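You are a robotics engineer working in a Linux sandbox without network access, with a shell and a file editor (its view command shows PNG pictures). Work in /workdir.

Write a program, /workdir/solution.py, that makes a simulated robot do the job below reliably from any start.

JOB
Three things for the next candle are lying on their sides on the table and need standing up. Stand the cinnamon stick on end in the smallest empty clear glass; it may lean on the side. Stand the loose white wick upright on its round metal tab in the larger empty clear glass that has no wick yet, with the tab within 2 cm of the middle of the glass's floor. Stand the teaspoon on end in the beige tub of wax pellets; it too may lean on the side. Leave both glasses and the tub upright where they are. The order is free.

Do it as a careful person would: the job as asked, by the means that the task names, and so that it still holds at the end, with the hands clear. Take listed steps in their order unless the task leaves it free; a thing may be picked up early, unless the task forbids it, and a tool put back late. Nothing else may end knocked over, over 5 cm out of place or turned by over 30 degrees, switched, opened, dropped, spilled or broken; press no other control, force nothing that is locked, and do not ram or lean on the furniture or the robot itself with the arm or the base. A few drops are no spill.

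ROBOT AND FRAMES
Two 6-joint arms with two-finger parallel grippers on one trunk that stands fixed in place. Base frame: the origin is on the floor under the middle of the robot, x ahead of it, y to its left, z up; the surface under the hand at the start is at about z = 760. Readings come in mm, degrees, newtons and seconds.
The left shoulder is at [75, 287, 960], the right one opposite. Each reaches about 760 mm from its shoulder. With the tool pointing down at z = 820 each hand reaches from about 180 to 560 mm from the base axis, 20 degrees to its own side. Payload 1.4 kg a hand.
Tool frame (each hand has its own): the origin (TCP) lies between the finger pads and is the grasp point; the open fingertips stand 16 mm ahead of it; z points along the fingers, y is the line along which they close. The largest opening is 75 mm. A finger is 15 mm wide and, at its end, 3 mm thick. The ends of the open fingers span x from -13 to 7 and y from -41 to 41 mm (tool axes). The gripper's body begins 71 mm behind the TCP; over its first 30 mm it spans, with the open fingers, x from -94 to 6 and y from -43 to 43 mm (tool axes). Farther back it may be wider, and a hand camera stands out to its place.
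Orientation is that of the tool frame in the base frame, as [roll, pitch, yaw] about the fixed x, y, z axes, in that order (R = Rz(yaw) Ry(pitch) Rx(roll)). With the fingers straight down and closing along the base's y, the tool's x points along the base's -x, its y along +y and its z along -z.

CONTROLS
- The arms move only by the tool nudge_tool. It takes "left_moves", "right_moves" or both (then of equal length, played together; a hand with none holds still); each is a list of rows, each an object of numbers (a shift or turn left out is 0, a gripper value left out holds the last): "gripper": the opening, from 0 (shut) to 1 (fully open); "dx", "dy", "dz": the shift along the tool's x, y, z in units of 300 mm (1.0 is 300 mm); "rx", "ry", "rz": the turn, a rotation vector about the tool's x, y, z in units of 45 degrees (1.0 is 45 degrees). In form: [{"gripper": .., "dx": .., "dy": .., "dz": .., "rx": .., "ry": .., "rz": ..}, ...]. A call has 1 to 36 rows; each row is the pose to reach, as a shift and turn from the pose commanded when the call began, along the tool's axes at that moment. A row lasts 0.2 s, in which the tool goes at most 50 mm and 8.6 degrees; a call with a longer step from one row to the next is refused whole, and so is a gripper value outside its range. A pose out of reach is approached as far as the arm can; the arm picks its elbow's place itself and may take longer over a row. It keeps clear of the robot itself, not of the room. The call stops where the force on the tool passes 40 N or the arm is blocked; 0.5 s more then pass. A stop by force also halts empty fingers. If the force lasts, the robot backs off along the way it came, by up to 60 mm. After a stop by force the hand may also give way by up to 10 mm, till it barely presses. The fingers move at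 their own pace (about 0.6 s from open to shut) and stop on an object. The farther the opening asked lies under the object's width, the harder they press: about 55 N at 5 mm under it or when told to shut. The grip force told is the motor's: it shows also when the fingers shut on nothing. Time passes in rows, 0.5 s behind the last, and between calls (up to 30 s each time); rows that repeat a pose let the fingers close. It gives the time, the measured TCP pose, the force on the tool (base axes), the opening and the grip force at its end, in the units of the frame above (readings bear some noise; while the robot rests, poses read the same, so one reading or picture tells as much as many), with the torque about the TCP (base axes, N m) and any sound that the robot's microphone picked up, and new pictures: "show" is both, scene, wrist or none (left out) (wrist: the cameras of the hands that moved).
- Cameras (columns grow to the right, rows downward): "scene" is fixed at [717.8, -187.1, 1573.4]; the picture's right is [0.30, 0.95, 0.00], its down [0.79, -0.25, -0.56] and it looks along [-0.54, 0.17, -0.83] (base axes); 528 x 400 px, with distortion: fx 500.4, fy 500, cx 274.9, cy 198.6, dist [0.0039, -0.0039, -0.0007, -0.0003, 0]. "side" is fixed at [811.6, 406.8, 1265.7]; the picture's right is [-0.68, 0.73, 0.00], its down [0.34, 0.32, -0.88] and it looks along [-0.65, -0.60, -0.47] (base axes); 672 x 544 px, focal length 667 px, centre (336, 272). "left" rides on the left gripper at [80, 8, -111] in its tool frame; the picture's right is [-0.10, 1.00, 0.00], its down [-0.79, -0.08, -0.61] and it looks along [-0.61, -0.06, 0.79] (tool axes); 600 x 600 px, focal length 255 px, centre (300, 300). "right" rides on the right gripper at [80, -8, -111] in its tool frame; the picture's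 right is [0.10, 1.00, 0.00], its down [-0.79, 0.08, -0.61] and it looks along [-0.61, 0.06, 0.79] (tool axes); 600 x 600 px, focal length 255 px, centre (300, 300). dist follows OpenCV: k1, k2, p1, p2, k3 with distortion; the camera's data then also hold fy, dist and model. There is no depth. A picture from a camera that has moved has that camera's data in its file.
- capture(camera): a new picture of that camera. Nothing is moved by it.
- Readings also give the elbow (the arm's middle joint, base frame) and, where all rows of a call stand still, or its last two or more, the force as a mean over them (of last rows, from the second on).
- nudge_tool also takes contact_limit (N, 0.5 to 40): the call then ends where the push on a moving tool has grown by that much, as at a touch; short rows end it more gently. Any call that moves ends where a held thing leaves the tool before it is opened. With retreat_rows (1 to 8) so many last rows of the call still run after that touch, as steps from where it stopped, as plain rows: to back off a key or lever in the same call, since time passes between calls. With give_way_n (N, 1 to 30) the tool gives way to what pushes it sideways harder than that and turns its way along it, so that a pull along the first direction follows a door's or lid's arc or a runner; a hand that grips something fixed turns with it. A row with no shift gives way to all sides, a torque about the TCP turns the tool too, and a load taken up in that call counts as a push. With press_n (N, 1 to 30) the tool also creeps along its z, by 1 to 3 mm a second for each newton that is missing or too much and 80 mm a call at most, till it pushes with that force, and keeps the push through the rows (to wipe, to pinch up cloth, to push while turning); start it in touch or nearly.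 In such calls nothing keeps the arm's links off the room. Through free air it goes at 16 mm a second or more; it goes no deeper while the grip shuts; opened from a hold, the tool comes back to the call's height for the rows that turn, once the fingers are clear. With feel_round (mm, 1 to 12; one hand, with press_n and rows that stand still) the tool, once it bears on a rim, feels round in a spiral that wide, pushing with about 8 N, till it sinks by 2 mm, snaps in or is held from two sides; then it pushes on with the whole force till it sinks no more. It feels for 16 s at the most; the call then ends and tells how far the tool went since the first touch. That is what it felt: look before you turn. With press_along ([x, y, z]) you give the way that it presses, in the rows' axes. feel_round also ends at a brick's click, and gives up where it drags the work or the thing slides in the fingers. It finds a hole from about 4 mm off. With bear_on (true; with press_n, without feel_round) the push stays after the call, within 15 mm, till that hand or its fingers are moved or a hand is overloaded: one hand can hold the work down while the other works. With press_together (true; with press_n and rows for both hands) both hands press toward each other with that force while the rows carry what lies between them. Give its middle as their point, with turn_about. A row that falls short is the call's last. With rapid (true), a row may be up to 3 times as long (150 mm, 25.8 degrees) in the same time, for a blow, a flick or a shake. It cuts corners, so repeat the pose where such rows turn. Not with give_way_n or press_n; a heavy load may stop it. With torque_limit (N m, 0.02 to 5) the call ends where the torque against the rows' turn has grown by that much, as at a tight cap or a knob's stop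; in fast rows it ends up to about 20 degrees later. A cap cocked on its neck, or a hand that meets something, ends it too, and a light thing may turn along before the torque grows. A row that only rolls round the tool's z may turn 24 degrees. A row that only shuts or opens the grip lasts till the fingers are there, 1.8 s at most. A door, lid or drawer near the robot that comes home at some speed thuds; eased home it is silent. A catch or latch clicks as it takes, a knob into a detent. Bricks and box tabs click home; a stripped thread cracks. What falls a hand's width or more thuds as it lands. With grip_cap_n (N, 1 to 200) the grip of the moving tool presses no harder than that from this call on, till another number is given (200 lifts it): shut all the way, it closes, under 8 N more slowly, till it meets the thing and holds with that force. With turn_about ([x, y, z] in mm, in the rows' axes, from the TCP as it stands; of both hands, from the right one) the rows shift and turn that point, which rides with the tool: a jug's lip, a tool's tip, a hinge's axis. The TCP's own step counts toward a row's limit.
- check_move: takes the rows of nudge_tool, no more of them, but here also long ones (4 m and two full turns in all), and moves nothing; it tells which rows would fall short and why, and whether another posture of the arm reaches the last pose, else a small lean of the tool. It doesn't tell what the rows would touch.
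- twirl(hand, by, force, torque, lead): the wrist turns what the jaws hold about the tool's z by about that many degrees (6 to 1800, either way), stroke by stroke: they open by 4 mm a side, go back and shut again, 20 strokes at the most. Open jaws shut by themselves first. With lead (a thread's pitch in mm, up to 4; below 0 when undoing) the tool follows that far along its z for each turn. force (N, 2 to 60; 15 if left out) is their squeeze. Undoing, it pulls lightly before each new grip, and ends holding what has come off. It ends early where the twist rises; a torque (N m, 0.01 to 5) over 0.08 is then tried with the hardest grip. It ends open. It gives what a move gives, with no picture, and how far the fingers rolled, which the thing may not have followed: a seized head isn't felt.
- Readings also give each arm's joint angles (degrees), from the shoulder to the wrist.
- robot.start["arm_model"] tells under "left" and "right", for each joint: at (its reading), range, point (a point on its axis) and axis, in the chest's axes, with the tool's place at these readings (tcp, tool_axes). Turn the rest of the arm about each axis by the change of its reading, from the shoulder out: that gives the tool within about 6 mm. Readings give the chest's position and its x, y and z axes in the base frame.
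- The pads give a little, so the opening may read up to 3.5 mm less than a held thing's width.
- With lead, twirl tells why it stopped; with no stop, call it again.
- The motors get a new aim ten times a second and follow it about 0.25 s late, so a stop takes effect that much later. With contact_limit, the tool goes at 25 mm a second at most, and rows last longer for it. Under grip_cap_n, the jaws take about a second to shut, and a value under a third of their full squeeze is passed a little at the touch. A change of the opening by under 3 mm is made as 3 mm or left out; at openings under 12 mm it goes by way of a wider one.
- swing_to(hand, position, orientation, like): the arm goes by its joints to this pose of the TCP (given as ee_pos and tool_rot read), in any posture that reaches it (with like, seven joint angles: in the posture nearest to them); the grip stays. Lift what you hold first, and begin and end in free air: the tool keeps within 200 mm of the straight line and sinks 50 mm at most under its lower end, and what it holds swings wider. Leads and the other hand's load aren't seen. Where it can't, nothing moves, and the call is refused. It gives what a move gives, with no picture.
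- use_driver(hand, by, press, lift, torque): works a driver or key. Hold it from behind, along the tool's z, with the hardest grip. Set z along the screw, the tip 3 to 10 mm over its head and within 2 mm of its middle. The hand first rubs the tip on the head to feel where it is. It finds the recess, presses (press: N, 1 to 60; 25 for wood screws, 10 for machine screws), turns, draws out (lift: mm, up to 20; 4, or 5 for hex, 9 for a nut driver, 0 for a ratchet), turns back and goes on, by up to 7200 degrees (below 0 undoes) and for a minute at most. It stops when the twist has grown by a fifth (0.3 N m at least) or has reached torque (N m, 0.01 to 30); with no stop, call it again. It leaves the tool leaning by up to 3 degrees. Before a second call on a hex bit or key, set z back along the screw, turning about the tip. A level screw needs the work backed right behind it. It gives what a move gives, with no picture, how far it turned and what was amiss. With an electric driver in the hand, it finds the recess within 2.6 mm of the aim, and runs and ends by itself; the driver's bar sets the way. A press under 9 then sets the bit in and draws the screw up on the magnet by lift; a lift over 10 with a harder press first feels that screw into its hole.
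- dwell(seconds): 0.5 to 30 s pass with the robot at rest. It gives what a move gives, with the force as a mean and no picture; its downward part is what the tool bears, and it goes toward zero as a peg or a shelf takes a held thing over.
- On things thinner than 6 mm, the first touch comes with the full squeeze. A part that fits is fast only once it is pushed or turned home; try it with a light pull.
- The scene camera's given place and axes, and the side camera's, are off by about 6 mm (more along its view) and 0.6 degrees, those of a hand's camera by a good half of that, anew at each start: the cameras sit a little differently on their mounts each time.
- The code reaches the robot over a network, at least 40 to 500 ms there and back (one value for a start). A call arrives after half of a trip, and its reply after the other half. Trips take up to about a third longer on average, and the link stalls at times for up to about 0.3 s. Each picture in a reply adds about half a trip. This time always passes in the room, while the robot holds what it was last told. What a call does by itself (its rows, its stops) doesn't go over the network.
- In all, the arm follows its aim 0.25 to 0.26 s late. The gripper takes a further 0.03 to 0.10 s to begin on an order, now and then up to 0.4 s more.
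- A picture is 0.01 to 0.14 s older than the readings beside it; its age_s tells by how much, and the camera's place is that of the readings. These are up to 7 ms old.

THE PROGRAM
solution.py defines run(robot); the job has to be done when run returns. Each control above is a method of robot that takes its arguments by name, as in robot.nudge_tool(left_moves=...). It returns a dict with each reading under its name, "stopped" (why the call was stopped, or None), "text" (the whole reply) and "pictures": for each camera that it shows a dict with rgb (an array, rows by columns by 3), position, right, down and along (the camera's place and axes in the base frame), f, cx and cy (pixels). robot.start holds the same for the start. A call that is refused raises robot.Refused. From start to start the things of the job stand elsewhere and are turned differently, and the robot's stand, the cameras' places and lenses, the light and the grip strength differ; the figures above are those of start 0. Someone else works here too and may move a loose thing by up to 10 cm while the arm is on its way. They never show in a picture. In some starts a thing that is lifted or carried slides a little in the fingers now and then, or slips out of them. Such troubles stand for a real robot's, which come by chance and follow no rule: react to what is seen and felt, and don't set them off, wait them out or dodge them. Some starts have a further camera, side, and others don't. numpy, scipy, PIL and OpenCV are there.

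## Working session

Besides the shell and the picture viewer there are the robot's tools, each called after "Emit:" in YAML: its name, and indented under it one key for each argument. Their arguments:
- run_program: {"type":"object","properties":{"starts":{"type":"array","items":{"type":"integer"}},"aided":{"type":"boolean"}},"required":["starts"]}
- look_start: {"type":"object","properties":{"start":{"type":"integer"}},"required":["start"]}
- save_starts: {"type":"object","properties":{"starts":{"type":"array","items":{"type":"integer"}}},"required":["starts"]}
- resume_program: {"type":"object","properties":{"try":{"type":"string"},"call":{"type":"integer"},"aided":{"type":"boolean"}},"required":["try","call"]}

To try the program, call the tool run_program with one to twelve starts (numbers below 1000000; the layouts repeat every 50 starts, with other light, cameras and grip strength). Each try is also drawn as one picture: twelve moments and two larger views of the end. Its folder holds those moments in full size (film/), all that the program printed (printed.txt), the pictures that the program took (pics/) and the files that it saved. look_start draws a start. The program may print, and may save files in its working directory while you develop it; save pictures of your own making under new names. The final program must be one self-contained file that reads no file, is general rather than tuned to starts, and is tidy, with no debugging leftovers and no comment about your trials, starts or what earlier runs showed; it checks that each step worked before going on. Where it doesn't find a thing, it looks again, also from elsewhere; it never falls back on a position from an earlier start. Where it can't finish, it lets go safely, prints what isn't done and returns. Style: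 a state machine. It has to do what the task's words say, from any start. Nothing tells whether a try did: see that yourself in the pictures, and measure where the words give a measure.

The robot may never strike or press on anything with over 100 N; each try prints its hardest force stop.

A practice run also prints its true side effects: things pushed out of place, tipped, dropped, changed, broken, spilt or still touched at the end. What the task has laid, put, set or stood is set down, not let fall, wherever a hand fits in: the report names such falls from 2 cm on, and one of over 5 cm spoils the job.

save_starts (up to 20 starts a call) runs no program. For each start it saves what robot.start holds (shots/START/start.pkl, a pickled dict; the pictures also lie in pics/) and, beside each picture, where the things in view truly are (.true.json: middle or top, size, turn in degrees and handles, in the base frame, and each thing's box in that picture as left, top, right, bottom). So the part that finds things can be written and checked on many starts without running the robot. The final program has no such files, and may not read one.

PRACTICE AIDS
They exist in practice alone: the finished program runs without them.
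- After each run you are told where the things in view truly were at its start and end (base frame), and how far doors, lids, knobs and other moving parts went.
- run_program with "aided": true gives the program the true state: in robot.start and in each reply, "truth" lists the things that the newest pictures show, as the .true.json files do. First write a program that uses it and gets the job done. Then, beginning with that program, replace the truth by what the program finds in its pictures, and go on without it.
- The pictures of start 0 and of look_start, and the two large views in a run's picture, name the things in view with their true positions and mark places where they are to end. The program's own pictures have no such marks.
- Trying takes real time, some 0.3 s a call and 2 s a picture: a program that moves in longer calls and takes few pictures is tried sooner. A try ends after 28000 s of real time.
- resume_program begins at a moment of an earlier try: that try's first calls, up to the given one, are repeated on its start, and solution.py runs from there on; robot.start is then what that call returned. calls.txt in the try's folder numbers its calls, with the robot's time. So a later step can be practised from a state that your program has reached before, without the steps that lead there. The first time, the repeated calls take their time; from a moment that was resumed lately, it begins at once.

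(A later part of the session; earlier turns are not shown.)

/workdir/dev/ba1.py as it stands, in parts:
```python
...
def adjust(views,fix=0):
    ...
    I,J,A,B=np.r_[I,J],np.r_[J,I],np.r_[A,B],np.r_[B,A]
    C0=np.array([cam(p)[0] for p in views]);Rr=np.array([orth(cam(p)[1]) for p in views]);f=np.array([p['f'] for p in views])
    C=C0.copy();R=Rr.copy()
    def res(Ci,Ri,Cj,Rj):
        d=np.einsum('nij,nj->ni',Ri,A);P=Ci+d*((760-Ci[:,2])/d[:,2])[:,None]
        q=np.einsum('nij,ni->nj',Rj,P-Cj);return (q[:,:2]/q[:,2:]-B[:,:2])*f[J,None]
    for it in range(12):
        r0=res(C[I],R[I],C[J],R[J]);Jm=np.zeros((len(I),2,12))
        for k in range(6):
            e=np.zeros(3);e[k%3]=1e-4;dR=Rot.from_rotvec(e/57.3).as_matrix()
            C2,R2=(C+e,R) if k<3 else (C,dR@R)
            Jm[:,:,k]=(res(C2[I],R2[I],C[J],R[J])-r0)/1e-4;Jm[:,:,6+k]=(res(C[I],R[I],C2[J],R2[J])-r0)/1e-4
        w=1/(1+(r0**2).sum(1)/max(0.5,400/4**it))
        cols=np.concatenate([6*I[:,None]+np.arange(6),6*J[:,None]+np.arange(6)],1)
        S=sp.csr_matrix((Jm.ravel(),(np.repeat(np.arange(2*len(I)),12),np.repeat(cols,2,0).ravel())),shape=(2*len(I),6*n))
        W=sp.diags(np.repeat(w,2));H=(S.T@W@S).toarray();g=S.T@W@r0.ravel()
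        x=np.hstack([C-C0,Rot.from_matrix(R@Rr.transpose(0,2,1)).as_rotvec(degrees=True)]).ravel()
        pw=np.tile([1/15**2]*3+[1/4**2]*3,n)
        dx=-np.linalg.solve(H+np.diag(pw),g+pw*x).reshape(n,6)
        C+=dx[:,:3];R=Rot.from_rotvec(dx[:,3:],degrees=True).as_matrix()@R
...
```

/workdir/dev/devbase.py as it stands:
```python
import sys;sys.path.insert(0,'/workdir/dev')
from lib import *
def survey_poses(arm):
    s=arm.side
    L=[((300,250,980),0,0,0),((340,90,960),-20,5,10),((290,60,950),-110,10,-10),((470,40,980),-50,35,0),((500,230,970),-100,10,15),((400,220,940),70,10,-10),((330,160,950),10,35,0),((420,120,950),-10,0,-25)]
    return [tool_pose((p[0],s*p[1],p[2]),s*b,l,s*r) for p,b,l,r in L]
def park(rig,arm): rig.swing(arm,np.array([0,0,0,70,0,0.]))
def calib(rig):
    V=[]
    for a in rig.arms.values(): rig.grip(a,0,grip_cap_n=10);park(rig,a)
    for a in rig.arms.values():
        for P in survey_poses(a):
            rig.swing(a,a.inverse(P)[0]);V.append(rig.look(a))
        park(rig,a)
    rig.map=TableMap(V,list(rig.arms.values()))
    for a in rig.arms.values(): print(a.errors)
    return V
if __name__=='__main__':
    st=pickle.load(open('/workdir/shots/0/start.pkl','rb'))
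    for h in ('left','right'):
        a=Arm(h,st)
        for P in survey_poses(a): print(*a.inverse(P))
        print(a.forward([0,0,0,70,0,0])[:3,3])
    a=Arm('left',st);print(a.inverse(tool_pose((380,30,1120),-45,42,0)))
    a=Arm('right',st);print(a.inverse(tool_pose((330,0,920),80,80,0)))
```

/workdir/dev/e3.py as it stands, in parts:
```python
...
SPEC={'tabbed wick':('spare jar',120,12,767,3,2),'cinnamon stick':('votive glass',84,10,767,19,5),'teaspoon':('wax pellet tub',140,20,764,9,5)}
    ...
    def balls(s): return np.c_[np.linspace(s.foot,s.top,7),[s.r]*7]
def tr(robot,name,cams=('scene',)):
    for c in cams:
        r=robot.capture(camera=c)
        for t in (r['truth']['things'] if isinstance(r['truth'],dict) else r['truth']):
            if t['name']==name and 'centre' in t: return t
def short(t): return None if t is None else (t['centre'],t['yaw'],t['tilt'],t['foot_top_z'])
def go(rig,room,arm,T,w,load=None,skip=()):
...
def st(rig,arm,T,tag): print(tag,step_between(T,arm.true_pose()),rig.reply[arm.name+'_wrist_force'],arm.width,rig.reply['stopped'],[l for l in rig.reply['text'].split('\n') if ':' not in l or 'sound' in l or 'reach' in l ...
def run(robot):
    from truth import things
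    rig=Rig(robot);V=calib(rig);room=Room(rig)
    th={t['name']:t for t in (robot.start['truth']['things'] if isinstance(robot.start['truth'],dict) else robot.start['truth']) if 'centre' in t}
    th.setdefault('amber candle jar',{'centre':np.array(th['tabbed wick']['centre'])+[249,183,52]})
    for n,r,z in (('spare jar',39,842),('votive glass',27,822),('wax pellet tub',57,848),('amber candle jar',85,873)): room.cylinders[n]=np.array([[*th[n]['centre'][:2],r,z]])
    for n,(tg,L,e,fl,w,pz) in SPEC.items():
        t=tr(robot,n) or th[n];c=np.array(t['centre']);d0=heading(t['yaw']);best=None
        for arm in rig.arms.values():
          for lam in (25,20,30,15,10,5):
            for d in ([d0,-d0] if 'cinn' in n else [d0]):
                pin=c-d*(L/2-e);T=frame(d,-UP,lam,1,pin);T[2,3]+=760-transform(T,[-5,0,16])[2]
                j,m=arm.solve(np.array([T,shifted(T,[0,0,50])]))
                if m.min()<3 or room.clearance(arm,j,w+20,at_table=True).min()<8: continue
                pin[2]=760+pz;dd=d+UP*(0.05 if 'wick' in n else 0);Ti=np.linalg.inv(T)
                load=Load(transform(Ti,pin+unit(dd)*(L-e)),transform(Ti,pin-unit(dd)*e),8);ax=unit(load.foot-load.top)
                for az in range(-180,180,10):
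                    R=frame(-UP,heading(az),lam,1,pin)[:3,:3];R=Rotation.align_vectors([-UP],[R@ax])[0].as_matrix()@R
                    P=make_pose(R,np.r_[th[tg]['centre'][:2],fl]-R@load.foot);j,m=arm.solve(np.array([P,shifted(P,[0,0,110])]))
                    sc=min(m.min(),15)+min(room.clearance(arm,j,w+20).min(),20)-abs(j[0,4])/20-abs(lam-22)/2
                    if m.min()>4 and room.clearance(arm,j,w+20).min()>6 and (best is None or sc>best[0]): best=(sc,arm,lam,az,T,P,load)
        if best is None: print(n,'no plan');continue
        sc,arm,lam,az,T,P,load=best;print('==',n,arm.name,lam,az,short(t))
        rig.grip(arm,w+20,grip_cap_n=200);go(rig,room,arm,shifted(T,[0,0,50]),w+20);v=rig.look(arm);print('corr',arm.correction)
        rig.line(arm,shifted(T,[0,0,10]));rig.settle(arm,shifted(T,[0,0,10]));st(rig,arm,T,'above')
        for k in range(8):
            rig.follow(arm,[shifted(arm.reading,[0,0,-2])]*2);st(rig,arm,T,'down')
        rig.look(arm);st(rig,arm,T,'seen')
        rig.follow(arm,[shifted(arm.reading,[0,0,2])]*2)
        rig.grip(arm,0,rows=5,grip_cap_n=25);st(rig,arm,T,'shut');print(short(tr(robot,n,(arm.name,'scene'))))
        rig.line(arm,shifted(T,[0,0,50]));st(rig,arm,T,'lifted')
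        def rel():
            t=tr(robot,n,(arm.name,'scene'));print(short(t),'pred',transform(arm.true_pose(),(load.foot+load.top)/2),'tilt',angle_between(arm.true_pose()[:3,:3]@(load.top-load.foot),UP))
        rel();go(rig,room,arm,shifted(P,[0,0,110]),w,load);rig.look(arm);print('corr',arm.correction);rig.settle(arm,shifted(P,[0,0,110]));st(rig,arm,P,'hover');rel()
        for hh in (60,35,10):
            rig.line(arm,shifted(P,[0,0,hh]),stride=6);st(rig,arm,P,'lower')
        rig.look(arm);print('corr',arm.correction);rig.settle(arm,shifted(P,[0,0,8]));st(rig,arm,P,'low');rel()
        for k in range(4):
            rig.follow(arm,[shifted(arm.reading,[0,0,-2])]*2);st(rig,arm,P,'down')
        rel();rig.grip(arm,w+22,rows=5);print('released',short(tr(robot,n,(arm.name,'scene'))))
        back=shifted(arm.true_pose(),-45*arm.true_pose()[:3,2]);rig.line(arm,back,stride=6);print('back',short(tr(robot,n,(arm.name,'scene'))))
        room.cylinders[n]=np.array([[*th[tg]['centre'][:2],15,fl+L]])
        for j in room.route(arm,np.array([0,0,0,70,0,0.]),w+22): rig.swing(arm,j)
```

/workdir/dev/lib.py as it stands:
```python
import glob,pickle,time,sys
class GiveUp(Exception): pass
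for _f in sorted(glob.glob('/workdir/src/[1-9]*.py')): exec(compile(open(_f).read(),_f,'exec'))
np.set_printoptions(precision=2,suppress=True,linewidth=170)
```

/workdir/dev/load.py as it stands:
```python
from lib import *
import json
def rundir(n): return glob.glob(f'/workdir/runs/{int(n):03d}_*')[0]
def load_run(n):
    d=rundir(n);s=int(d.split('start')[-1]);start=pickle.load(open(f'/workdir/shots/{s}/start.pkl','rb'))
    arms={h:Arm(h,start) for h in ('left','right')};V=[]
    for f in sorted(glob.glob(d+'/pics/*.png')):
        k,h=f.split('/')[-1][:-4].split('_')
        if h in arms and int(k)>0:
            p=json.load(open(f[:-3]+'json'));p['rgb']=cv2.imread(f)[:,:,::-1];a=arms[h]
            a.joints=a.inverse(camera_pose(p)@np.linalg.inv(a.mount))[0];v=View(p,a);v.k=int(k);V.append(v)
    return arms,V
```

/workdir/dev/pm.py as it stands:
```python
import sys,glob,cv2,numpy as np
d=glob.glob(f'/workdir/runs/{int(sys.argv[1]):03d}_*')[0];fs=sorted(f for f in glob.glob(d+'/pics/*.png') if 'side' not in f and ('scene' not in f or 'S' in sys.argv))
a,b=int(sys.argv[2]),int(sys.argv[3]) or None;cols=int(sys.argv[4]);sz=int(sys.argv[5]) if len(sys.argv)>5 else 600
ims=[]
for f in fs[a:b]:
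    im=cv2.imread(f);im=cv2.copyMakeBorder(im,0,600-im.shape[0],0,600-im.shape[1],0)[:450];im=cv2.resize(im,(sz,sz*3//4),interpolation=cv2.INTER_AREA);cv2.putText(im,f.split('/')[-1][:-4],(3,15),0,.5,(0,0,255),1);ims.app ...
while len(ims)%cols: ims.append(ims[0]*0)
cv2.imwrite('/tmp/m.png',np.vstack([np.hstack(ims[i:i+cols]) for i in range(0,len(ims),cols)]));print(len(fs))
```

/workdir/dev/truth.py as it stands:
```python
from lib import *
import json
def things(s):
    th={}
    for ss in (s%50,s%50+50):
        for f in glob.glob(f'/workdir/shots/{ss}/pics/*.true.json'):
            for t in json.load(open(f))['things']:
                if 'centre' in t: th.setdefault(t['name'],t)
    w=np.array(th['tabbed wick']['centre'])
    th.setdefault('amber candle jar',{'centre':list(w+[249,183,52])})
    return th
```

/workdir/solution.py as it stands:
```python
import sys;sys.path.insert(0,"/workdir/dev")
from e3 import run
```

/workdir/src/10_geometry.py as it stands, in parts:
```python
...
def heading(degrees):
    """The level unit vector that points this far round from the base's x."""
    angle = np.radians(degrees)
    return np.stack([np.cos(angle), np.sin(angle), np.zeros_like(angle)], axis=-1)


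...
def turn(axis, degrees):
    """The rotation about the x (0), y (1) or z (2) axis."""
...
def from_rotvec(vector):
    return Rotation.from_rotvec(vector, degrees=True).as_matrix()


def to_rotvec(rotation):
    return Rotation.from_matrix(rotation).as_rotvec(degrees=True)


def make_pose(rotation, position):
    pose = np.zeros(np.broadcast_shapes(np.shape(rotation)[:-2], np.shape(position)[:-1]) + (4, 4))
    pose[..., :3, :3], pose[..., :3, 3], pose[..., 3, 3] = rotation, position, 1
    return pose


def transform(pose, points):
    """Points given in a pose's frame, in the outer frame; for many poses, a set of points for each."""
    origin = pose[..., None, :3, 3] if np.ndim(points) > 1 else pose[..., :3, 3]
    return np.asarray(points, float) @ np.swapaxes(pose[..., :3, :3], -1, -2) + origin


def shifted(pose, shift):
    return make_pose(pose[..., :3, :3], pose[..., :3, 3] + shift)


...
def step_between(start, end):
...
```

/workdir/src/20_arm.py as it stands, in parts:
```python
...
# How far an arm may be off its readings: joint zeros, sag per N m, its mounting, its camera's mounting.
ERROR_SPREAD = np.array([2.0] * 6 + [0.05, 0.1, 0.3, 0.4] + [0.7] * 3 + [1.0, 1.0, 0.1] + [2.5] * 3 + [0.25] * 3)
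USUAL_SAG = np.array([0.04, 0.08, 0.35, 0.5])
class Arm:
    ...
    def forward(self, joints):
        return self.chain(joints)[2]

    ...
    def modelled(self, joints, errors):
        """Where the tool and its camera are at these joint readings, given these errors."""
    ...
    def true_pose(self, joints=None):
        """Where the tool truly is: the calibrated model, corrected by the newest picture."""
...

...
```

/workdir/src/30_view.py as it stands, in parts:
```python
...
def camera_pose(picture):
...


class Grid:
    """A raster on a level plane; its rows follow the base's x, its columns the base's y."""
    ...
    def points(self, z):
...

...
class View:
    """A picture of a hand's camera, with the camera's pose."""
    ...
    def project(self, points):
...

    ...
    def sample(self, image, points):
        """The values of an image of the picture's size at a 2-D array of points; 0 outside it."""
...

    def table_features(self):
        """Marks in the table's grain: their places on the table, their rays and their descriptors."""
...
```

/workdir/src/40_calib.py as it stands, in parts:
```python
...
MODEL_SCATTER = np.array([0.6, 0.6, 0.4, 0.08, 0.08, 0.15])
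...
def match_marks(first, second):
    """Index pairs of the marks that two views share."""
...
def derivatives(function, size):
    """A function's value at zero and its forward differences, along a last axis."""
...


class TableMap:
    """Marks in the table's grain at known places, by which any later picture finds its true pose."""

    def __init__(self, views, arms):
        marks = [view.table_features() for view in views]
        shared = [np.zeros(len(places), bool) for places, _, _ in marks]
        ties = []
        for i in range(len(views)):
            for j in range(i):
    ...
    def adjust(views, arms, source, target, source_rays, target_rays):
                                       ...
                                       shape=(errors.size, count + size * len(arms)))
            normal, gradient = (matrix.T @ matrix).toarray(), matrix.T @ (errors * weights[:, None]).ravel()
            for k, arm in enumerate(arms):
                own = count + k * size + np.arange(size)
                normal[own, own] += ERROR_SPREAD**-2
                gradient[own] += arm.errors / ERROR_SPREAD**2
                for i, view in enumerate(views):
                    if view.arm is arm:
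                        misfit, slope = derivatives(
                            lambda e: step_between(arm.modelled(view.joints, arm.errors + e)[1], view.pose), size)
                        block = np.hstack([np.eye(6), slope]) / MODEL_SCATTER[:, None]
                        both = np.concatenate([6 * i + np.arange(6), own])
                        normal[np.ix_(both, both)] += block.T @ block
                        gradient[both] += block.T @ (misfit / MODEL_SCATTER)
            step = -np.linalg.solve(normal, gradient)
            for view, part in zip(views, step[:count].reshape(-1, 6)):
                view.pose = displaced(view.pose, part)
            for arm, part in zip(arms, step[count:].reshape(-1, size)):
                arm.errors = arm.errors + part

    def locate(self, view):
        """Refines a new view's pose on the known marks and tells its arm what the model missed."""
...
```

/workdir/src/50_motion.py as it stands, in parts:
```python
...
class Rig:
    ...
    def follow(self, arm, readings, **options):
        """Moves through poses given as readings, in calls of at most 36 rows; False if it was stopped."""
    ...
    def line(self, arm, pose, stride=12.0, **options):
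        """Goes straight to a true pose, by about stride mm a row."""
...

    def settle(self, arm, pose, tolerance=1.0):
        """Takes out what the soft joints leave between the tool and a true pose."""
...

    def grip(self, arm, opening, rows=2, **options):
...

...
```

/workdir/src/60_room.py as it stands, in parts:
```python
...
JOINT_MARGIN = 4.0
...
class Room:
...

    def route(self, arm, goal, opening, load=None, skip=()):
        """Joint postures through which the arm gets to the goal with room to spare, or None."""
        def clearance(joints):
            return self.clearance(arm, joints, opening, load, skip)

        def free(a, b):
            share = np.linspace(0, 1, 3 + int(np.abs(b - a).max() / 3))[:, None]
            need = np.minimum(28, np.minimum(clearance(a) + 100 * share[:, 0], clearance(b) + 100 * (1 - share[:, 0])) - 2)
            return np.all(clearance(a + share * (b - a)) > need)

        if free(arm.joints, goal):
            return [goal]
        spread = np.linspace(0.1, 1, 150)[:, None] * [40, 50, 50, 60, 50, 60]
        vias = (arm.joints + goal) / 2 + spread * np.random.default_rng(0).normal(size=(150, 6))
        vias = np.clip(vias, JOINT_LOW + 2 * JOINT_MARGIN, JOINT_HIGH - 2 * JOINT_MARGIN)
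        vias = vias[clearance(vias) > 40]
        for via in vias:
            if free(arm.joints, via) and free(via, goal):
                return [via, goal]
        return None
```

```bash
cd /workdir/dev; cat > t3.py <<'E'
from load import *
arms,V=load_run(6);M=TableMap(V[:16],list(arms.values()))
ims=[]
for k,c,yaw,tilt in ((76,(239,-97,795),-142,2),(84,(450,-75,907),119,87),(95,(445,-68,809),131,73)):
    v=[v for v in V if v.k==k][0];M.locate(v);im=v.rgb.copy()
    print(k,v.arm.modelled(v.joints,v.arm.errors)[0][:3].T)
    for sg in (1,-1):
        d=heading(yaw)*np.cos(np.radians(tilt))+sg*UP*np.sin(np.radians(tilt))
        a,b=v.project(np.array([c+42*d,c-42*d])).astype(int);cv2.line(im,tuple(a),tuple(b),(0,255*(sg>0),255*(sg<0)),1)
    for g in ((438,-84),(426,-68)):
      for z,r in ((760,22),(822,27)):
        for p in v.project(np.r_[g,z]+r*heading(np.arange(0,360,10.))).astype(int): cv2.circle(im,tuple(p),1,(255,0,255*(g[0]<430)),-1)
    ims.append(cv2.resize(im[20:320,170:420],None,fx=2,fy=2))
cv2.imwrite('/tmp/m.png',np.hstack(ims)[:,:,::-1])
E
python3 t3.py; sed -n '62,75p' ../runs/006_start7/calls.txt | tr '\n' ';'
```

```text
76 [[ -0.7   -0.63   0.35]
 [ -0.66   0.75   0.03]
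 [ -0.28  -0.2   -0.94]
 [263.58 -71.95 809.96]]
84 [[ -0.22   0.27  -0.94]
 [  0.77   0.64   0.  ]
 [  0.6   -0.72  -0.34]
 [430.35 -74.45 956.49]]
95 [[ -0.22   0.27  -0.94]
 [  0.77   0.64   0.  ]
 [  0.6   -0.72  -0.35]
 [430.33 -73.96 853.04]]
62 149.9 s nudge_tool;63 150.3 s capture;64 152.2 s nudge_tool;65 153.4 s nudge_tool;66 153.8 s capture;67 156.9 s nudge_tool;68 159.3 s nudge_tool;69 162.9 s nudge_tool;70 163.2 s capture;71 165.0 s nudge_tool;72 166.3 s nudge_tool;73 167.6 s nudge_tool;74 168.9 s nudge_tool;75 170.2 s nudge_tool;
```

View /tmp/m.png

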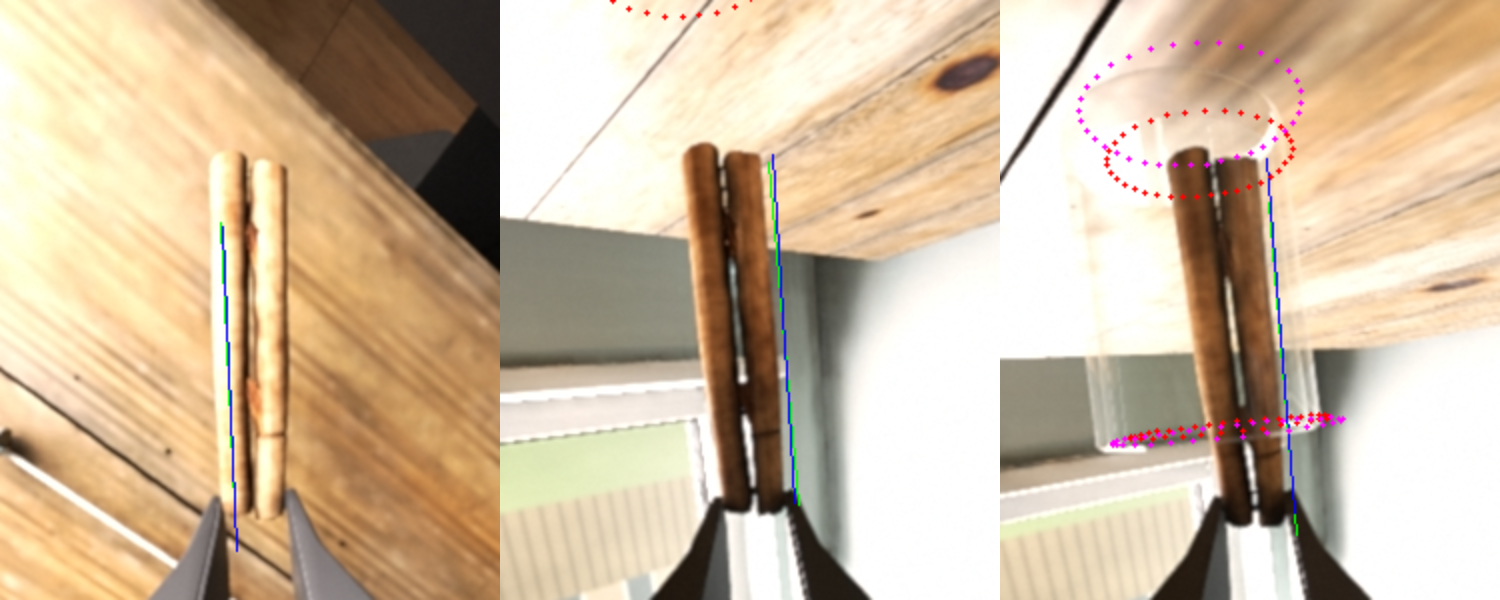

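```bash
cd /workdir/dev; cat > t4.py <<'E'
from load import *
import lib
for n,sel in ((4,slice(0,40)),(5,slice(0,16)),(6,slice(0,16))):
  for sp in (.7,10):
    lib.ERROR_SPREAD[10:13]=sp
    arms,V=load_run(n);V=V[sel];V=V[::2] if n==4 else V;M=TableMap(V,list(arms.values()))
    r=np.array([step_between(v.arm.modelled(v.joints,v.arm.errors)[1],v.pose) for v in V])
    print(n,sp,'rms',np.sqrt((r**2).mean(0)))
    for a in arms.values():
        e=np.array([step_between(a.forward(v.joints),a.modelled(v.joints,a.errors)[0]) for v in V if v.arm is a])
        print('   ',a.errors,'tcp err',e.mean(0)[:3],e.std(0)[:3])
E
python3 t4.py
```

```text
4 0.7 rms [0.42 0.51 0.11 0.05 0.04 0.13]
    [ 0.6   0.75  0.36 -0.87 -1.81 -2.23 -0.01 -0.01 -0.08  0.56  0.01  0.46 -0.1   0.27 -1.48  0.    1.28 -1.15 -0.46 -0.32  0.06 -0.01] tcp err [ 0.69 -1.75 -1.92] [1.61 1.11 1.64]
    [ 0.37 -0.02  0.01 -1.25 -1.04 -0.53  0.02  0.    0.04  0.36 -0.01 -0.46 -0.14  0.02 -1.03  0.   -2.    3.02  2.55 -0.16  0.09 -0.07] tcp err [ 2.69  0.03 -0.04] [0.69 0.68 1.52]
4 10 rms [0.44 0.49 0.11 0.05 0.04 0.13]
    [ 0.32  0.78  0.29 -0.82 -1.81 -2.26 -0.01 -0.01 -0.08  0.55  1.29  1.03 -0.24  0.27 -1.5   0.    1.34 -1.24 -0.46 -0.33  0.06 -0.01] tcp err [ 1.08 -2.8  -1.83] [1.67 1.03 1.66]
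    [ 0.21  0.05 -0.34 -0.99 -1.03 -0.44  0.01  0.01  0.04  0.26 -1.3  -1.04 -1.35 -0.01 -1.02  0.   -2.16  3.12  2.41 -0.13  0.1  -0.07] tcp err [ 2.09 -1.28 -0.11] [0.7  0.83 1.52]
5 0.7 rms [0.32 0.48 0.18 0.05 0.09 0.14]
    [-0.46  0.3   0.44  3.42  0.74 -1.11 -0.01 -0.    0.17  0.48 -0.02  0.17  0.09 -0.16 -0.92 -0.    1.52 -2.21 -2.47 -0.1  -0.02  0.03] tcp err [-16.45   6.59  -2.28] [2.02 3.81 3.86]
    [-1.02 -0.2   0.61  4.67  1.17 -0.4  -0.   -0.03  0.25  0.52  0.02 -0.17  0.05  0.6  -0.44 -0.   -1.19 -0.85  2.72 -0.01  0.1   0.01] tcp err [-19.42 -12.25  -1.15] [3.24 4.77 5.39]
5 10 rms [0.31 0.48 0.19 0.05 0.09 0.14]
    [-0.13  0.42  0.71  3.03  0.74 -1.12 -0.01  0.    0.16  0.48 -1.85  0.51  2.32 -0.15 -0.92 -0.    1.67 -2.23 -2.35 -0.1  -0.02  0.03] tcp err [-17.22   8.58  -1.86] [2.28 3.59 3.85]
    [-0.66 -0.11  0.77  4.43  1.17 -0.39 -0.01 -0.02  0.24  0.52  1.83 -0.52  1.56  0.61 -0.44 -0.   -1.07 -0.84  2.8  -0.01  0.1   0.01] tcp err [-18.32 -10.63  -0.8 ] [2.84 4.83 5.38]
6 0.7 rms [0.36 0.51 0.24 0.05 0.06 0.14]
    [-0.8  -0.01 -0.07  0.77 -0.63  1.56 -0.01  0.01  0.03  0.25 -0.02  0.18  0.06 -0.02 -0.67 -0.   -0.63  1.    0.39 -0.33  0.01  0.  ] tcp err [-7.19 -3.04 -0.03] [1.02 1.97 1.13]
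    [-0.67  0.15  0.33  3.12 -0.32  1.37  0.   -0.01  0.2   0.41  0.02 -0.18  0.07  0.33 -0.82 -0.   -1.67  3.52  1.44 -0.44  0.37 -0.05] tcp err [-12.56 -10.71  -1.45] [2.67 3.13 3.56]
6 10 rms [0.37 0.5  0.24 0.05 0.06 0.14]
    [-0.47  0.09  0.1   0.49 -0.63  1.54 -0.01  0.02  0.03  0.25 -1.86  0.51  1.7  -0.01 -0.67 -0.   -0.5   1.    0.48 -0.33  0.01  0.  ] tcp err [-7.92 -1.    0.33] [0.92 1.63 1.12]
    [-0.31  0.24  0.54  2.81 -0.32  1.38  0.   -0.    0.19  0.41  1.84 -0.52  1.86  0.33 -0.82 -0.   -1.54  3.53  1.54 -0.44  0.37 -0.05] tcp err [-11.47  -9.02  -1.08] [2.26 3.17 3.55]
```

```bash
cd /workdir; sed -i 's/\[0.7\] \* 3 + \[1.0, 1.0, 0.1\]/[2.0, 2.0, 3.0] + [1.0, 1.0, 0.1]/; s/^ERROR_SPREAD = np.array(\[2.0\] \* 6/ERROR_SPREAD = np.array([1.0, 1.0, 1.0, 3.0, 2.0, 2.0]/' src/20_arm.py
cd dev; cat > mkref.py <<'E'
from load import *
from truth import things
import ba0
arms,V=load_run(4);M=TableMap(V,list(arms.values()))
offs=[]
for s in range(0,60):
    p=pickle.load(open(f'/workdir/shots/{s}/start.pkl','rb'))['pictures']['scene'];o=np.array(things(s)['tabbed wick']['centre'])-[310,-90,765]
    a=arms['left'];v=View(p,a);v.pose=shifted(camera_pose(p),-o)
    f=v.table_features();i,j=match_marks(f,(M.points[:,:2],None,M.looks))
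    if len(i)>30:
        A=cv2.estimateAffinePartial2D(M.points[j,:2]-[400,0],f[0][i]-[400,0],ransacReprojThreshold=6)[0];offs.append([A[0,2],A[1,2],np.degrees(np.arctan2(A[1,0],A[0,0])),100*np.hypot(A[0,0],A[1,0])-100])
offs=np.array(offs);print(len(offs),offs.mean(0),offs.std(0))
m=offs.mean(0);G=make_pose(turn(2,m[2]),[400+m[0],m[1],0])@make_pose(np.eye(3),[-400,0,0])
pickle.dump((transform(G,M.points),M.looks),open('ref.pkl','wb'))
ims=[];Gi=np.linalg.inv(G)
for k,c,z,half in ((22,(310,-90),763,75),(22,(437,-268),767,50),(4,(430,110),848,75),(6,(270,124),765,75)):
    v=V[k];g=Grid((c[0]-75,c[0]+75),(c[1]-75,c[1]+75),.4);im=v.sample(v.rgb,transform(Gi,g.points(z)))
    for r in (32,57,60,70): cv2.circle(im,(187,187),int(r/.4),(0,0,255),1)
    im[187,::4]=im[::4,187]=(255,0,0);ims.append(im)
cv2.imwrite('/tmp/m.png',np.hstack(ims)[:,:,::-1])
E
python3 mkref.py
cat > align.py <<'E'
from lib import *
def to_truth(M,wick_start):
    P,D=pickle.load(open('/workdir/dev/ref.pkl','rb'));P=P[::3]+np.array(wick_start)-[310,-90,765];D=D[::3];k=slice(0,None,max(1,len(M.points)//5000))
    i,j=match_marks((M.points[k,:2],None,M.looks[k]),(P[:,:2],None,D));a,b=M.points[k][i],P[j]
    R=Rotation.align_vectors(np.r_[b-b.mean(0),[[0,0,1e4]]],np.r_[a-a.mean(0),[[0,0,1e4]]])[0].as_matrix()
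    G=make_pose(R,b.mean(0)-R@a.mean(0));sc=np.linalg.norm(b-b.mean(0),axis=1).sum()/np.linalg.norm(a-a.mean(0),axis=1).sum()
    return G,(len(i),round(100*sc-100,2))
E
```

```text
60 [-2.46  1.94 -0.08 -0.18] [7.65 6.66 0.37 0.89]
```

View /tmp/m.png

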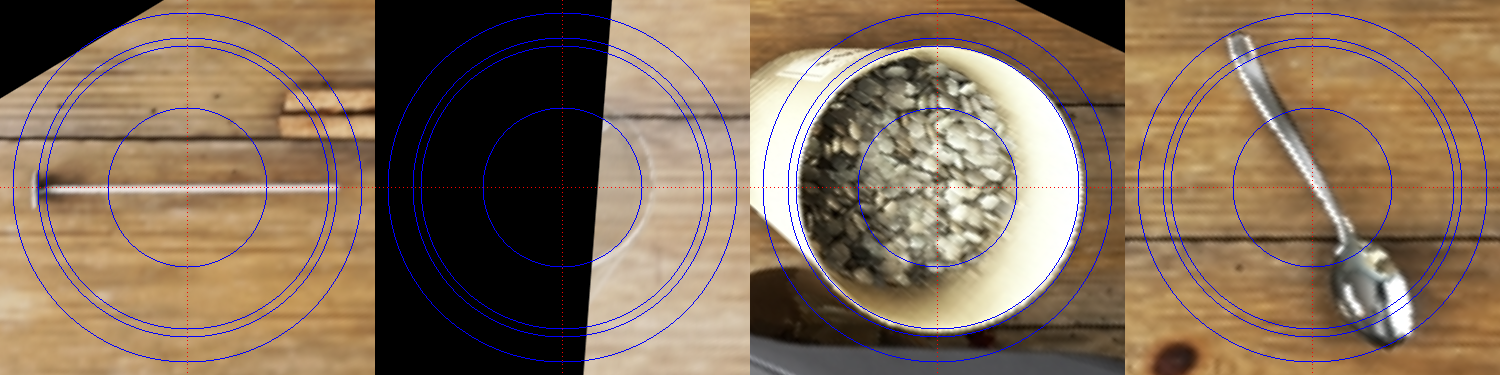

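```bash
cd /workdir; python3 - <<'E'
s=open('src/60_room.py').read()
a=s.index('    def route(')
s=s[:a]+'''    def route(self, arm, goal, opening, load=None, skip=()):
        """Joint postures through which the arm gets to the goal with room to spare, or None."""
        def clearance(joints):
            return self.clearance(arm, joints, opening, load, skip)

        def free(a, b, wanted):
            share = np.linspace(0, 1, 3 + int(np.abs(b - a).max() / 3))
            gaps = clearance(a + share[:, None] * (b - a))
            return np.all(gaps > np.minimum(np.minimum(gaps[0] + 3 * wanted * share, gaps[-1] + 3 * wanted * (1 - share)) - 2, wanted))

        spread = np.linspace(0.1, 1, 120)[:, None] * [40, 50, 50, 60, 50, 60]
        vias = (arm.joints + goal) / 2 + spread * np.random.default_rng(0).normal(size=spread.shape)
        vias = np.clip(vias, JOINT_LOW + 2 * JOINT_MARGIN, JOINT_HIGH - 2 * JOINT_MARGIN)
        vias = vias[clearance(vias) > 40]
        for wanted in (28, 15):
            if free(arm.joints, goal, wanted):
                return [goal]
            for via in vias:
                if free(arm.joints, via, wanted) and free(via, goal, wanted):
                    return [via, goal]
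        return None

'''
open('src/60_room.py','w').write(s)
s=open('dev/e3.py').read()
s=s.replace("if t['name']==name and 'centre' in t: return t","if t['name']==name and 'centre' in t: return conv(t)")
s=s.replace("def tr(robot","GI=np.eye(4)\ndef conv(t):\n    t=dict(t);t['centre']=transform(GI,t['centre']).round(1);t['yaw']=round(t['yaw']+to_rotvec(GI[:3,:3])[2],1);return t\ndef tr(robot")
s=s.replace("    th.setdefault(","    from align import to_truth\n    G,q=to_truth(rig.map,th['tabbed wick']['centre']);GI[:]=np.linalg.inv(G);print('gauge',step_between(np.eye(4),G),q);th={n:conv(t) for n,t in th.items() if 'yaw' in t}\n    th.setdefault(")
s=s.replace("rig.line(arm,shifted(T,[0,0,50]));","rig.line(arm,shifted(T,[0,0,50]));rig.settle(arm,shifted(T,[0,0,50]),5);")
s=s.replace("        room.cylinders[n]=np.array([[*th[tg]","        rig.line(arm,shifted(back,[0,0,50]))\n        room.cylinders[n]=np.array([[*th[tg]")
s=s.replace("for k in range(8):\n            rig.follow(arm,[shifted(arm.reading,[0,0,-2])]*2);st(rig,arm,T,'down')","zs=[]\n        for k in range(8):\n            rig.follow(arm,[shifted(arm.reading,[0,0,-2])]*2);zs.append(step_between(T,arm.true_pose())[2])\n        print(np.array(zs))")
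s=s.replace("for k in range(4):\n            rig.follow(arm,[shifted(arm.reading,[0,0,-2])]*2);st(rig,arm,P,'down')","zs=[]\n        for k in range(6):\n            rig.follow(arm,[shifted(arm.reading,[0,0,-2])]*2);zs.append(step_between(P,arm.true_pose())[2])\n        print(np.array(zs));st(rig,arm,P,'down')")
s=s.replace("print(n,'no plan')","print(n,'no plan')").replace("return None if t is None else (t['centre'],t['yaw'],t['tilt'],t['foot_top_z'])","return None if t is None else f\"{t['centre']} {t['yaw']} {t['tilt']} {t['foot_top_z']}\"")
open('dev/e3.py','w').write(s)
E
cat > dev/out.sh <<'E'
#!/bin/bash
cut -c1-${2:-150} /workdir/runs/$(printf %03d $1)_*/printed.txt
E
chmod +x dev/out.sh
```

```text
(no output)
```

Emit:
run_program:
  starts: [5]
  aided: true

```text
start 5: the program ran to its end; ended at 240 s after 150 calls; force stops 0; side effects: none; picture: runs/007_start5/film.png
truly, at the start (base frame, mm): cinnamon stick middle [330.0, 90.0, 765.0], turned -90.0 degrees; votive glass top [490.0, 30.0, 767.0], turned 117.0 degrees; tabbed wick middle [360.0, 10.0, 765.0], turned -90.0 degrees; middle of the spare jar's floor top [552.0, -125.0, 767.0], turned 30.0 degrees; teaspoon middle [333.0, 267.0, 767.0], turned 92.0 degrees; wax pellet tub middle [480.0, 210.0, 804.0], turned -90.0 degrees; votive glass middle [490.0, 30.0, 791.0], turned 117.0 degrees; rosewood chopstick middle [602.0, 216.0, 843.0], turned 78.0 degrees; rose petal middle [529.0, 304.0, 763.0], turned 8.0 degrees; spare jar middle [552.0, -125.0, 801.0], turned 30.0 degrees; rose petal middle [544.0, 318.0, 763.0], turned 6.0 degrees; rose petal middle [564.0, 291.0, 763.0], turned -119.0 degrees; rose petal middle [562.0, 299.0, 763.0], turned 11.0 degrees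; amber candle jar middle [609.0, 193.0, 817.0], turned -90.0 degrees; rose petal middle [571.0, 305.0, 763.0], turned -80.0 degrees; rose petal middle [587.0, 298.0, 763.0], turned -57.0 degrees
truly, at the end (base frame, mm): cinnamon stick middle [496.0, 29.0, 809.0], turned -43.0 degrees; votive glass top [490.0, 30.0, 767.0], turned 118.0 degrees; tabbed wick middle [360.0, 10.0, 765.0], turned -90.0 degrees; middle of the spare jar's floor top [552.0, -125.0, 767.0], turned 30.0 degrees; teaspoon middle [483.0, 211.0, 844.0], turned 108.0 degrees; wax tub top [480.0, 210.0, 764.0], turned -90.0 degrees; wax pellet tub middle [480.0, 210.0, 804.0], turned -90.0 degrees; rosewood chopstick middle [602.0, 216.0, 843.0], turned 78.0 degrees; rose petal middle [529.0, 304.0, 763.0], turned 8.0 degrees; rose petal middle [544.0, 318.0, 763.0], turned 6.0 degrees; rose petal middle [562.0, 299.0, 763.0], turned 11.0 degrees; rose petal middle [564.0, 291.0, 763.0], turned -119.0 degrees; rose petal middle [571.0, 305.0, 763.0], turned -80.0 degrees; rose petal middle [587.0, 298.0, 763.0], turned -57.0 degrees; spare jar middle [552.0, -125.0, 801.0], turned 30.0 degrees; amber candle jar middle [609.0, 193.0, 817.0], turned -90.0 degrees

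route 2
corr [ 0.18 -1.35 -0.76  0.07 -0.2  -0.03]
hover [ -1.4    0.84 108.48   0.19   0.28   0.13] [0.0, -0.6, -2.9] 18.1 None []
[494.4  56.1 916. ] 68.3 90 [874.0, 958.0] pred [490.94  54.99 917.41] tilt 0.33527843351870307
lower [ 2.55 -1.67 73.37 -0.38 -0.97  0.07] [2.9, -1.1, 0.8] 18.1 None []
lower [ 0.34 -1.14 33.87 -0.06 -0.23  0.01] [0.7, -0.7, 2.6] 18.1 None []
lower [-0.18 -1.46 10.61 -0.08  0.14 -0.34] [0.4, 0.4, 2.4] 18.1 None []
corr [ 0.02  0.73 -0.71  0.03 -0.09 -0.3 ]
low [-0.24  0.74  7.51  0.2  -0.12  0.2 ] [-0.8, 1.6, 1.3] 18.1 None []
[495.4  55.1 816. ] 163.3 90 [774.0, 858.0] pred [492.36  54.9  816.5 ] tilt 0.23109206454397366
[5.46 2.75 1.05 0.92 0.97 0.74]
down [ 0.99 -0.44  0.74 -0.09 -0.66  0.08] [-2.0, 1.4, 3.8] 18.1 None []
[497.5  53.2 809. ] 162.3 91 [767.0, 851.0] pred [493.93  53.52 809.86] tilt 0.6709064655559979
released [498.5  53.3 809. ] -36.7 90 [767.0, 851.0]
back [498.5  53.3 809. ] -39.7 90 [767.0, 851.0]
== teaspoon left 20 -70 [322.3 281.7 767. ] 95.3 0 [760.0, 774.0]
route 1
corr [ 0.58  0.84 -1.21  0.04 -0.13  0.27]
above [-0.22 -0.31  9.76  0.26  0.25 -0.27] [-2.4, 2.7, 1.3] 29.1 None []
[8.11 7.23 5.45 3.08 1.89 1.69 1.37 1.37]
seen [ 1.02 -1.11  1.64  0.5   0.06 -0.49] [-2.1, 1.5, 5.0] 28.9 None []
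shut [ 2.12 -0.86  1.83  0.71 -0.01 -0.54] [0.3, -0.1, 3.9] 8.2 None []
[325.3 281.8 767. ] 95.3 4 [759.0, 776.0]
lifted [-0.12 -0.03 48.13 -0.08  0.01 -0.17] [1.9, -1.8, -2.7] 8.2 None []
[322.2 282.7 812. ] 95.3 4 [802.0, 821.0] pred [322.34 281.67 813.05] tilt 89.9204832285339
route 2
corr [-0.9   0.08  0.67 -0.1  -0.02 -0.07]
hover [  0.17   0.55 109.43   0.12   0.21   0.19] [0.2, 0.0, -1.8] 8.2 None []
[473.3 233.2 940. ] -97.7 91 [870.0, 1010.0] pred [472.31 233.78 943.39] tilt 0.23879855334481823
lower [-0.35 -0.32 68.04  0.38 -1.06  0.15] [-0.9, 0.7, 1.2] 8.2 None []
lower [ 1.73  0.21 35.13  0.05 -0.53 -0.11] [-0.3, -0.3, 2.4] 8.2 None []
lower [ 1.59 -0.35 14.05 -0.19 -0.87 -0.15] [1.3, 0.9, 2.4] 8.4 None []
corr [ 0.  0.  0. -0. -0.  0.]
low [-0.38 -0.43  8.   -0.15 -0.2  -0.34] [-4.4, -3.0, 2.7] 8.4 None []
[472.1 236.1 841. ] 90.3 88 [770.0, 911.0] pred [472.05 232.51 842.04] tilt 0.2514753587757996
[7.69 6.92 5.91 4.87 3.03 2.16]
down [-0.09 -0.33  2.16 -0.26 -0.16 -0.32] [-0.5, -0.2, 4.8] 8.4 None []
[473.1 236.2 836. ] 90.3 87 [765.0, 906.0] pred [472.3  232.5  836.22] tilt 0.30403985437902026
released [475.2 234.3 844. ] 111.3 84 [774.0, 914.0]
back [475.2 234.3 844. ] 111.3 84 [774.0, 914.0]
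```

```bash
cd /workdir; dev/out.sh 7 | sed 's/ None \[\]//'
```

```text
[ 3.41  0.26  0.5   2.84 -1.6   0.78 -0.03 -0.03  0.12  0.47  2.57  2.99  1.15 -0.03 -0.52  0.03 -1.25 -1.73  1.87 -0.15  0.4   0.05]
[ 3.33  0.28 -0.79 -5.21  0.23 -1.03  0.   -0.04 -0.1   0.37 -2.57 -2.99  2.05 -0.38 -0.8   0.03 -4.    0.63  1.86  0.06  0.35 -0.02]
gauge [-4.74  4.07  0.    0.    0.   -3.25] (1311, np.float64(-0.37))
tabbed wick no plan
== cinnamon stick left 20 -40 [329.3 104.8 765. ] -86.7 0 [760.0, 769.0]
route 1
corr [ 0.59  0.   -1.53  0.02  0.15  0.11]
above [ 0.44 -0.56 10.02  0.02  0.11 -0.06] [-1.5, 2.9, 0.2] 39.0
[8.84 7.38 5.36 3.96 1.92 1.81 1.61 1.39]
seen [-0.03  0.01  1.7   0.52  0.08 -0.17] [-0.4, 0.2, 4.4] 39.0
shut [ 0.34  0.22  1.79  0.53 -0.02 -0.1 ] [-0.4, 0.3, 3.5] 18.1
[330.3 104.8 765. ] -86.7 0 [760.0, 769.0]
lifted [ 0.12 -0.15 45.29  0.13  0.14  0.08] [-0.5, -0.4, -2.6] 18.1
[329.4 103.8 807. ] -86.7 0 [802.0, 812.0] pred [329.34 104.67 810.38] tilt 90.13543723872921
route 2
corr [ 0.18 -1.35 -0.76  0.07 -0.2  -0.03]
hover [ -1.4    0.84 108.48   0.19   0.28   0.13] [0.0, -0.6, -2.9] 18.1
[494.4  56.1 916. ] 68.3 90 [874.0, 958.0] pred [490.94  54.99 917.41] tilt 0.33527843351870307
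lower [ 2.55 -1.67 73.37 -0.38 -0.97  0.07] [2.9, -1.1, 0.8] 18.1
lower [ 0.34 -1.14 33.87 -0.06 -0.23  0.01] [0.7, -0.7, 2.6] 18.1
lower [-0.18 -1.46 10.61 -0.08  0.14 -0.34] [0.4, 0.4, 2.4] 18.1
corr [ 0.02  0.73 -0.71  0.03 -0.09 -0.3 ]
low [-0.24  0.74  7.51  0.2  -0.12  0.2 ] [-0.8, 1.6, 1.3] 18.1
[495.4  55.1 816. ] 163.3 90 [774.0, 858.0] pred [492.36  54.9  816.5 ] tilt 0.23109206454397366
[5.46 2.75 1.05 0.92 0.97 0.74]
down [ 0.99 -0.44  0.74 -0.09 -0.66  0.08] [-2.0, 1.4, 3.8] 18.1
[497.5  53.2 809. ] 162.3 91 [767.0, 851.0] pred [493.93  53.52 809.86] tilt 0.6709064655559979
released [498.5  53.3 809. ] -36.7 90 [767.0, 851.0]
back [498.5  53.3 809. ] -39.7 90 [767.0, 851.0]
== teaspoon left 20 -70 [322.3 281.7 767. ] 95.3 0 [760.0, 774.0]
route 1
corr [ 0.58  0.84 -1.21  0.04 -0.13  0.27]
above [-0.22 -0.31  9.76  0.26  0.25 -0.27] [-2.4, 2.7, 1.3] 29.1
[8.11 7.23 5.45 3.08 1.89 1.69 1.37 1.37]
seen [ 1.02 -1.11  1.64  0.5   0.06 -0.49] [-2.1, 1.5, 5.0] 28.9
shut [ 2.12 -0.86  1.83  0.71 -0.01 -0.54] [0.3, -0.1, 3.9] 8.2
[325.3 281.8 767. ] 95.3 4 [759.0, 776.0]
lifted [-0.12 -0.03 48.13 -0.08  0.01 -0.17] [1.9, -1.8, -2.7] 8.2
[322.2 282.7 812. ] 95.3 4 [802.0, 821.0] pred [322.34 281.67 813.05] tilt 89.9204832285339
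route 2
corr [-0.9   0.08  0.67 -0.1  -0.02 -0.07]
hover [  0.17   0.55 109.43   0.12   0.21   0.19] [0.2, 0.0, -1.8] 8.2
[473.3 233.2 940. ] -97.7 91 [870.0, 1010.0] pred [472.31 233.78 943.39] tilt 0.23879855334481823
lower [-0.35 -0.32 68.04  0.38 -1.06  0.15] [-0.9, 0.7, 1.2] 8.2
lower [ 1.73  0.21 35.13  0.05 -0.53 -0.11] [-0.3, -0.3, 2.4] 8.2
lower [ 1.59 -0.35 14.05 -0.19 -0.87 -0.15] [1.3, 0.9, 2.4] 8.4
corr [ 0.  0.  0. -0. -0.  0.]
low [-0.38 -0.43  8.   -0.15 -0.2  -0.34] [-4.4, -3.0, 2.7] 8.4
[472.1 236.1 841. ] 90.3 88 [770.0, 911.0] pred [472.05 232.51 842.04] tilt 0.2514753587757996
[7.69 6.92 5.91 4.87 3.03 2.16]
down [-0.09 -0.33  2.16 -0.26 -0.16 -0.32] [-0.5, -0.2, 4.8] 8.4
[473.1 236.2 836. ] 90.3 87 [765.0, 906.0] pred [472.3  232.5  836.22] tilt 0.30403985437902026
released [475.2 234.3 844. ] 111.3 84 [774.0, 914.0]
back [475.2 234.3 844. ] 111.3 84 [774.0, 914.0]
```

```bash
cd /workdir
python3 - <<'E'
s=open('src/20_arm.py').read()
s=s.replace("[2.0, 2.0, 3.0] + [1.0, 1.0, 0.1]","[20.0] * 3 + [1.0, 1.0, 0.1]")
open('src/20_arm.py','w').write(s)
s=open('src/40_calib.py').read()
a=s.index("                        misfit, slope = derivatives(");b=s.index("            step = -np.linalg.solve")
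s=s[:a]+'''                        misfit, slope = derivatives(lambda e: model_misfit(view, arm.errors + e), size)
                        block = np.hstack([np.eye(9, 6) / MODEL_SCATTER, slope])
                        both = np.concatenate([6 * i + np.arange(6), own])
                        normal[np.ix_(both, both)] += block.T @ block
                        gradient[both] += block.T @ misfit
'''+s[b:]
s=s.replace('''class TableMap:''','''def model_misfit(view, errors):
    """How badly an arm's errors explain a view's pose, and how far they take the tool from its reading."""
    tool, camera = view.arm.modelled(view.joints, errors)
    drift = tool[:3, 3] - view.arm.forward(view.joints)[:3, 3]
    return np.concatenate([step_between(camera, view.pose) / MODEL_SCATTER, drift / 10])


class TableMap:''')
open('src/40_calib.py','w').write(s)
s=open('dev/e3.py').read()
s=s.replace("    for n,(tg,L,e,fl,w,pz) in SPEC.items():","    for n,(tg,L,e,fl,w,pz) in list(SPEC.items())[:1]:")
s=s.replace("        back=shifted(","""        P1=arm.true_pose();foot=transform(P1,load.foot)
        for tilt,ax,up in ((0,1,4),(3,1,1),(-3,0,1),(5,1,1),(5,0,1),(0,1,9),(7,1,1),(9,0,1),(12,1,1)):
            rig.settle(arm,P1,.7);rig.grip(arm,0,rows=4);rig.line(arm,shifted(P1,[0,0,10]));ax=P1[:3,1] if ax else np.cross(P1[:3,1],UP);Rt=from_rotvec(tilt*ax)
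            Q=make_pose(Rt,foot-Rt@foot+[0,0,up])@P1;rig.line(arm,shifted(Q,[0,0,3]));rig.settle(arm,Q,.7);a=short(tr(robot,n,(arm.name,)))
            rig.grip(arm,w+30,rows=8);t=tr(robot,n,(arm.name,'scene'));print(tilt,up,'held',a,'->',short(t))
            if t is None or t['foot_top_z'][1]<884:break
            P1=shifted(P1,np.r_[t['centre'][:2]-foot[:2],0]);foot=transform(P1,load.foot);rig.line(arm,P1)
        print(time.process_time())
        back=shifted(""")
open('dev/e4.py','w').write(s)
E
cd dev; python3 - <<'E'
from load import *
from align import to_truth
for n,w in ((6,(310,-90,765)),(7,(360,10,765))):
    arms,V=load_run(n);t=time.time();M=TableMap(V[:16],list(arms.values()));print(time.time()-t)
    G,q=to_truth(M,w);print(step_between(np.eye(4),G),transform(G,[400,0,760]),q)
    for a in arms.values():print(a.errors)
E
cd ..; sed -i 's/e3/e4/' solution.py
```

```text
6.963382720947266
[ 1.09 -4.2   0.    0.    0.    0.25] [401.09  -2.44 760.  ] (903, np.float64(-0.27))
[-0.    0.08  0.04  0.55 -0.63  1.53 -0.01  0.02  0.03  0.25  5.05  2.8   1.34 -0.01 -0.67 -0.   -0.52  1.04  0.46 -0.33  0.01  0.01]
[ 0.16  0.22  0.26  3.08 -0.32  1.39  0.    0.    0.19  0.41 13.67  1.91  0.62  0.33 -0.82  0.   -1.56  3.47  1.57 -0.44  0.37 -0.06]
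5.69432520866394
[-1.97  9.15  0.    0.    0.   -0.21] [398.03   7.66 760.  ] (1265, np.float64(-0.19))
[ 0.39 -0.29  0.46  2.88 -1.71  0.78 -0.    0.01  0.14  0.29 16.55 -5.97  0.46  0.13 -0.39  0.   -1.45 -1.7   1.37 -0.13  0.31  0.05]
[  0.38   0.3   -0.59  -5.35   0.19  -1.07  -0.    -0.04  -0.05   0.44 -20.72  -9.95   2.46  -0.33  -0.76   0.    -4.31  -0.02   1.91   0.13   0.26  -0.01]
```

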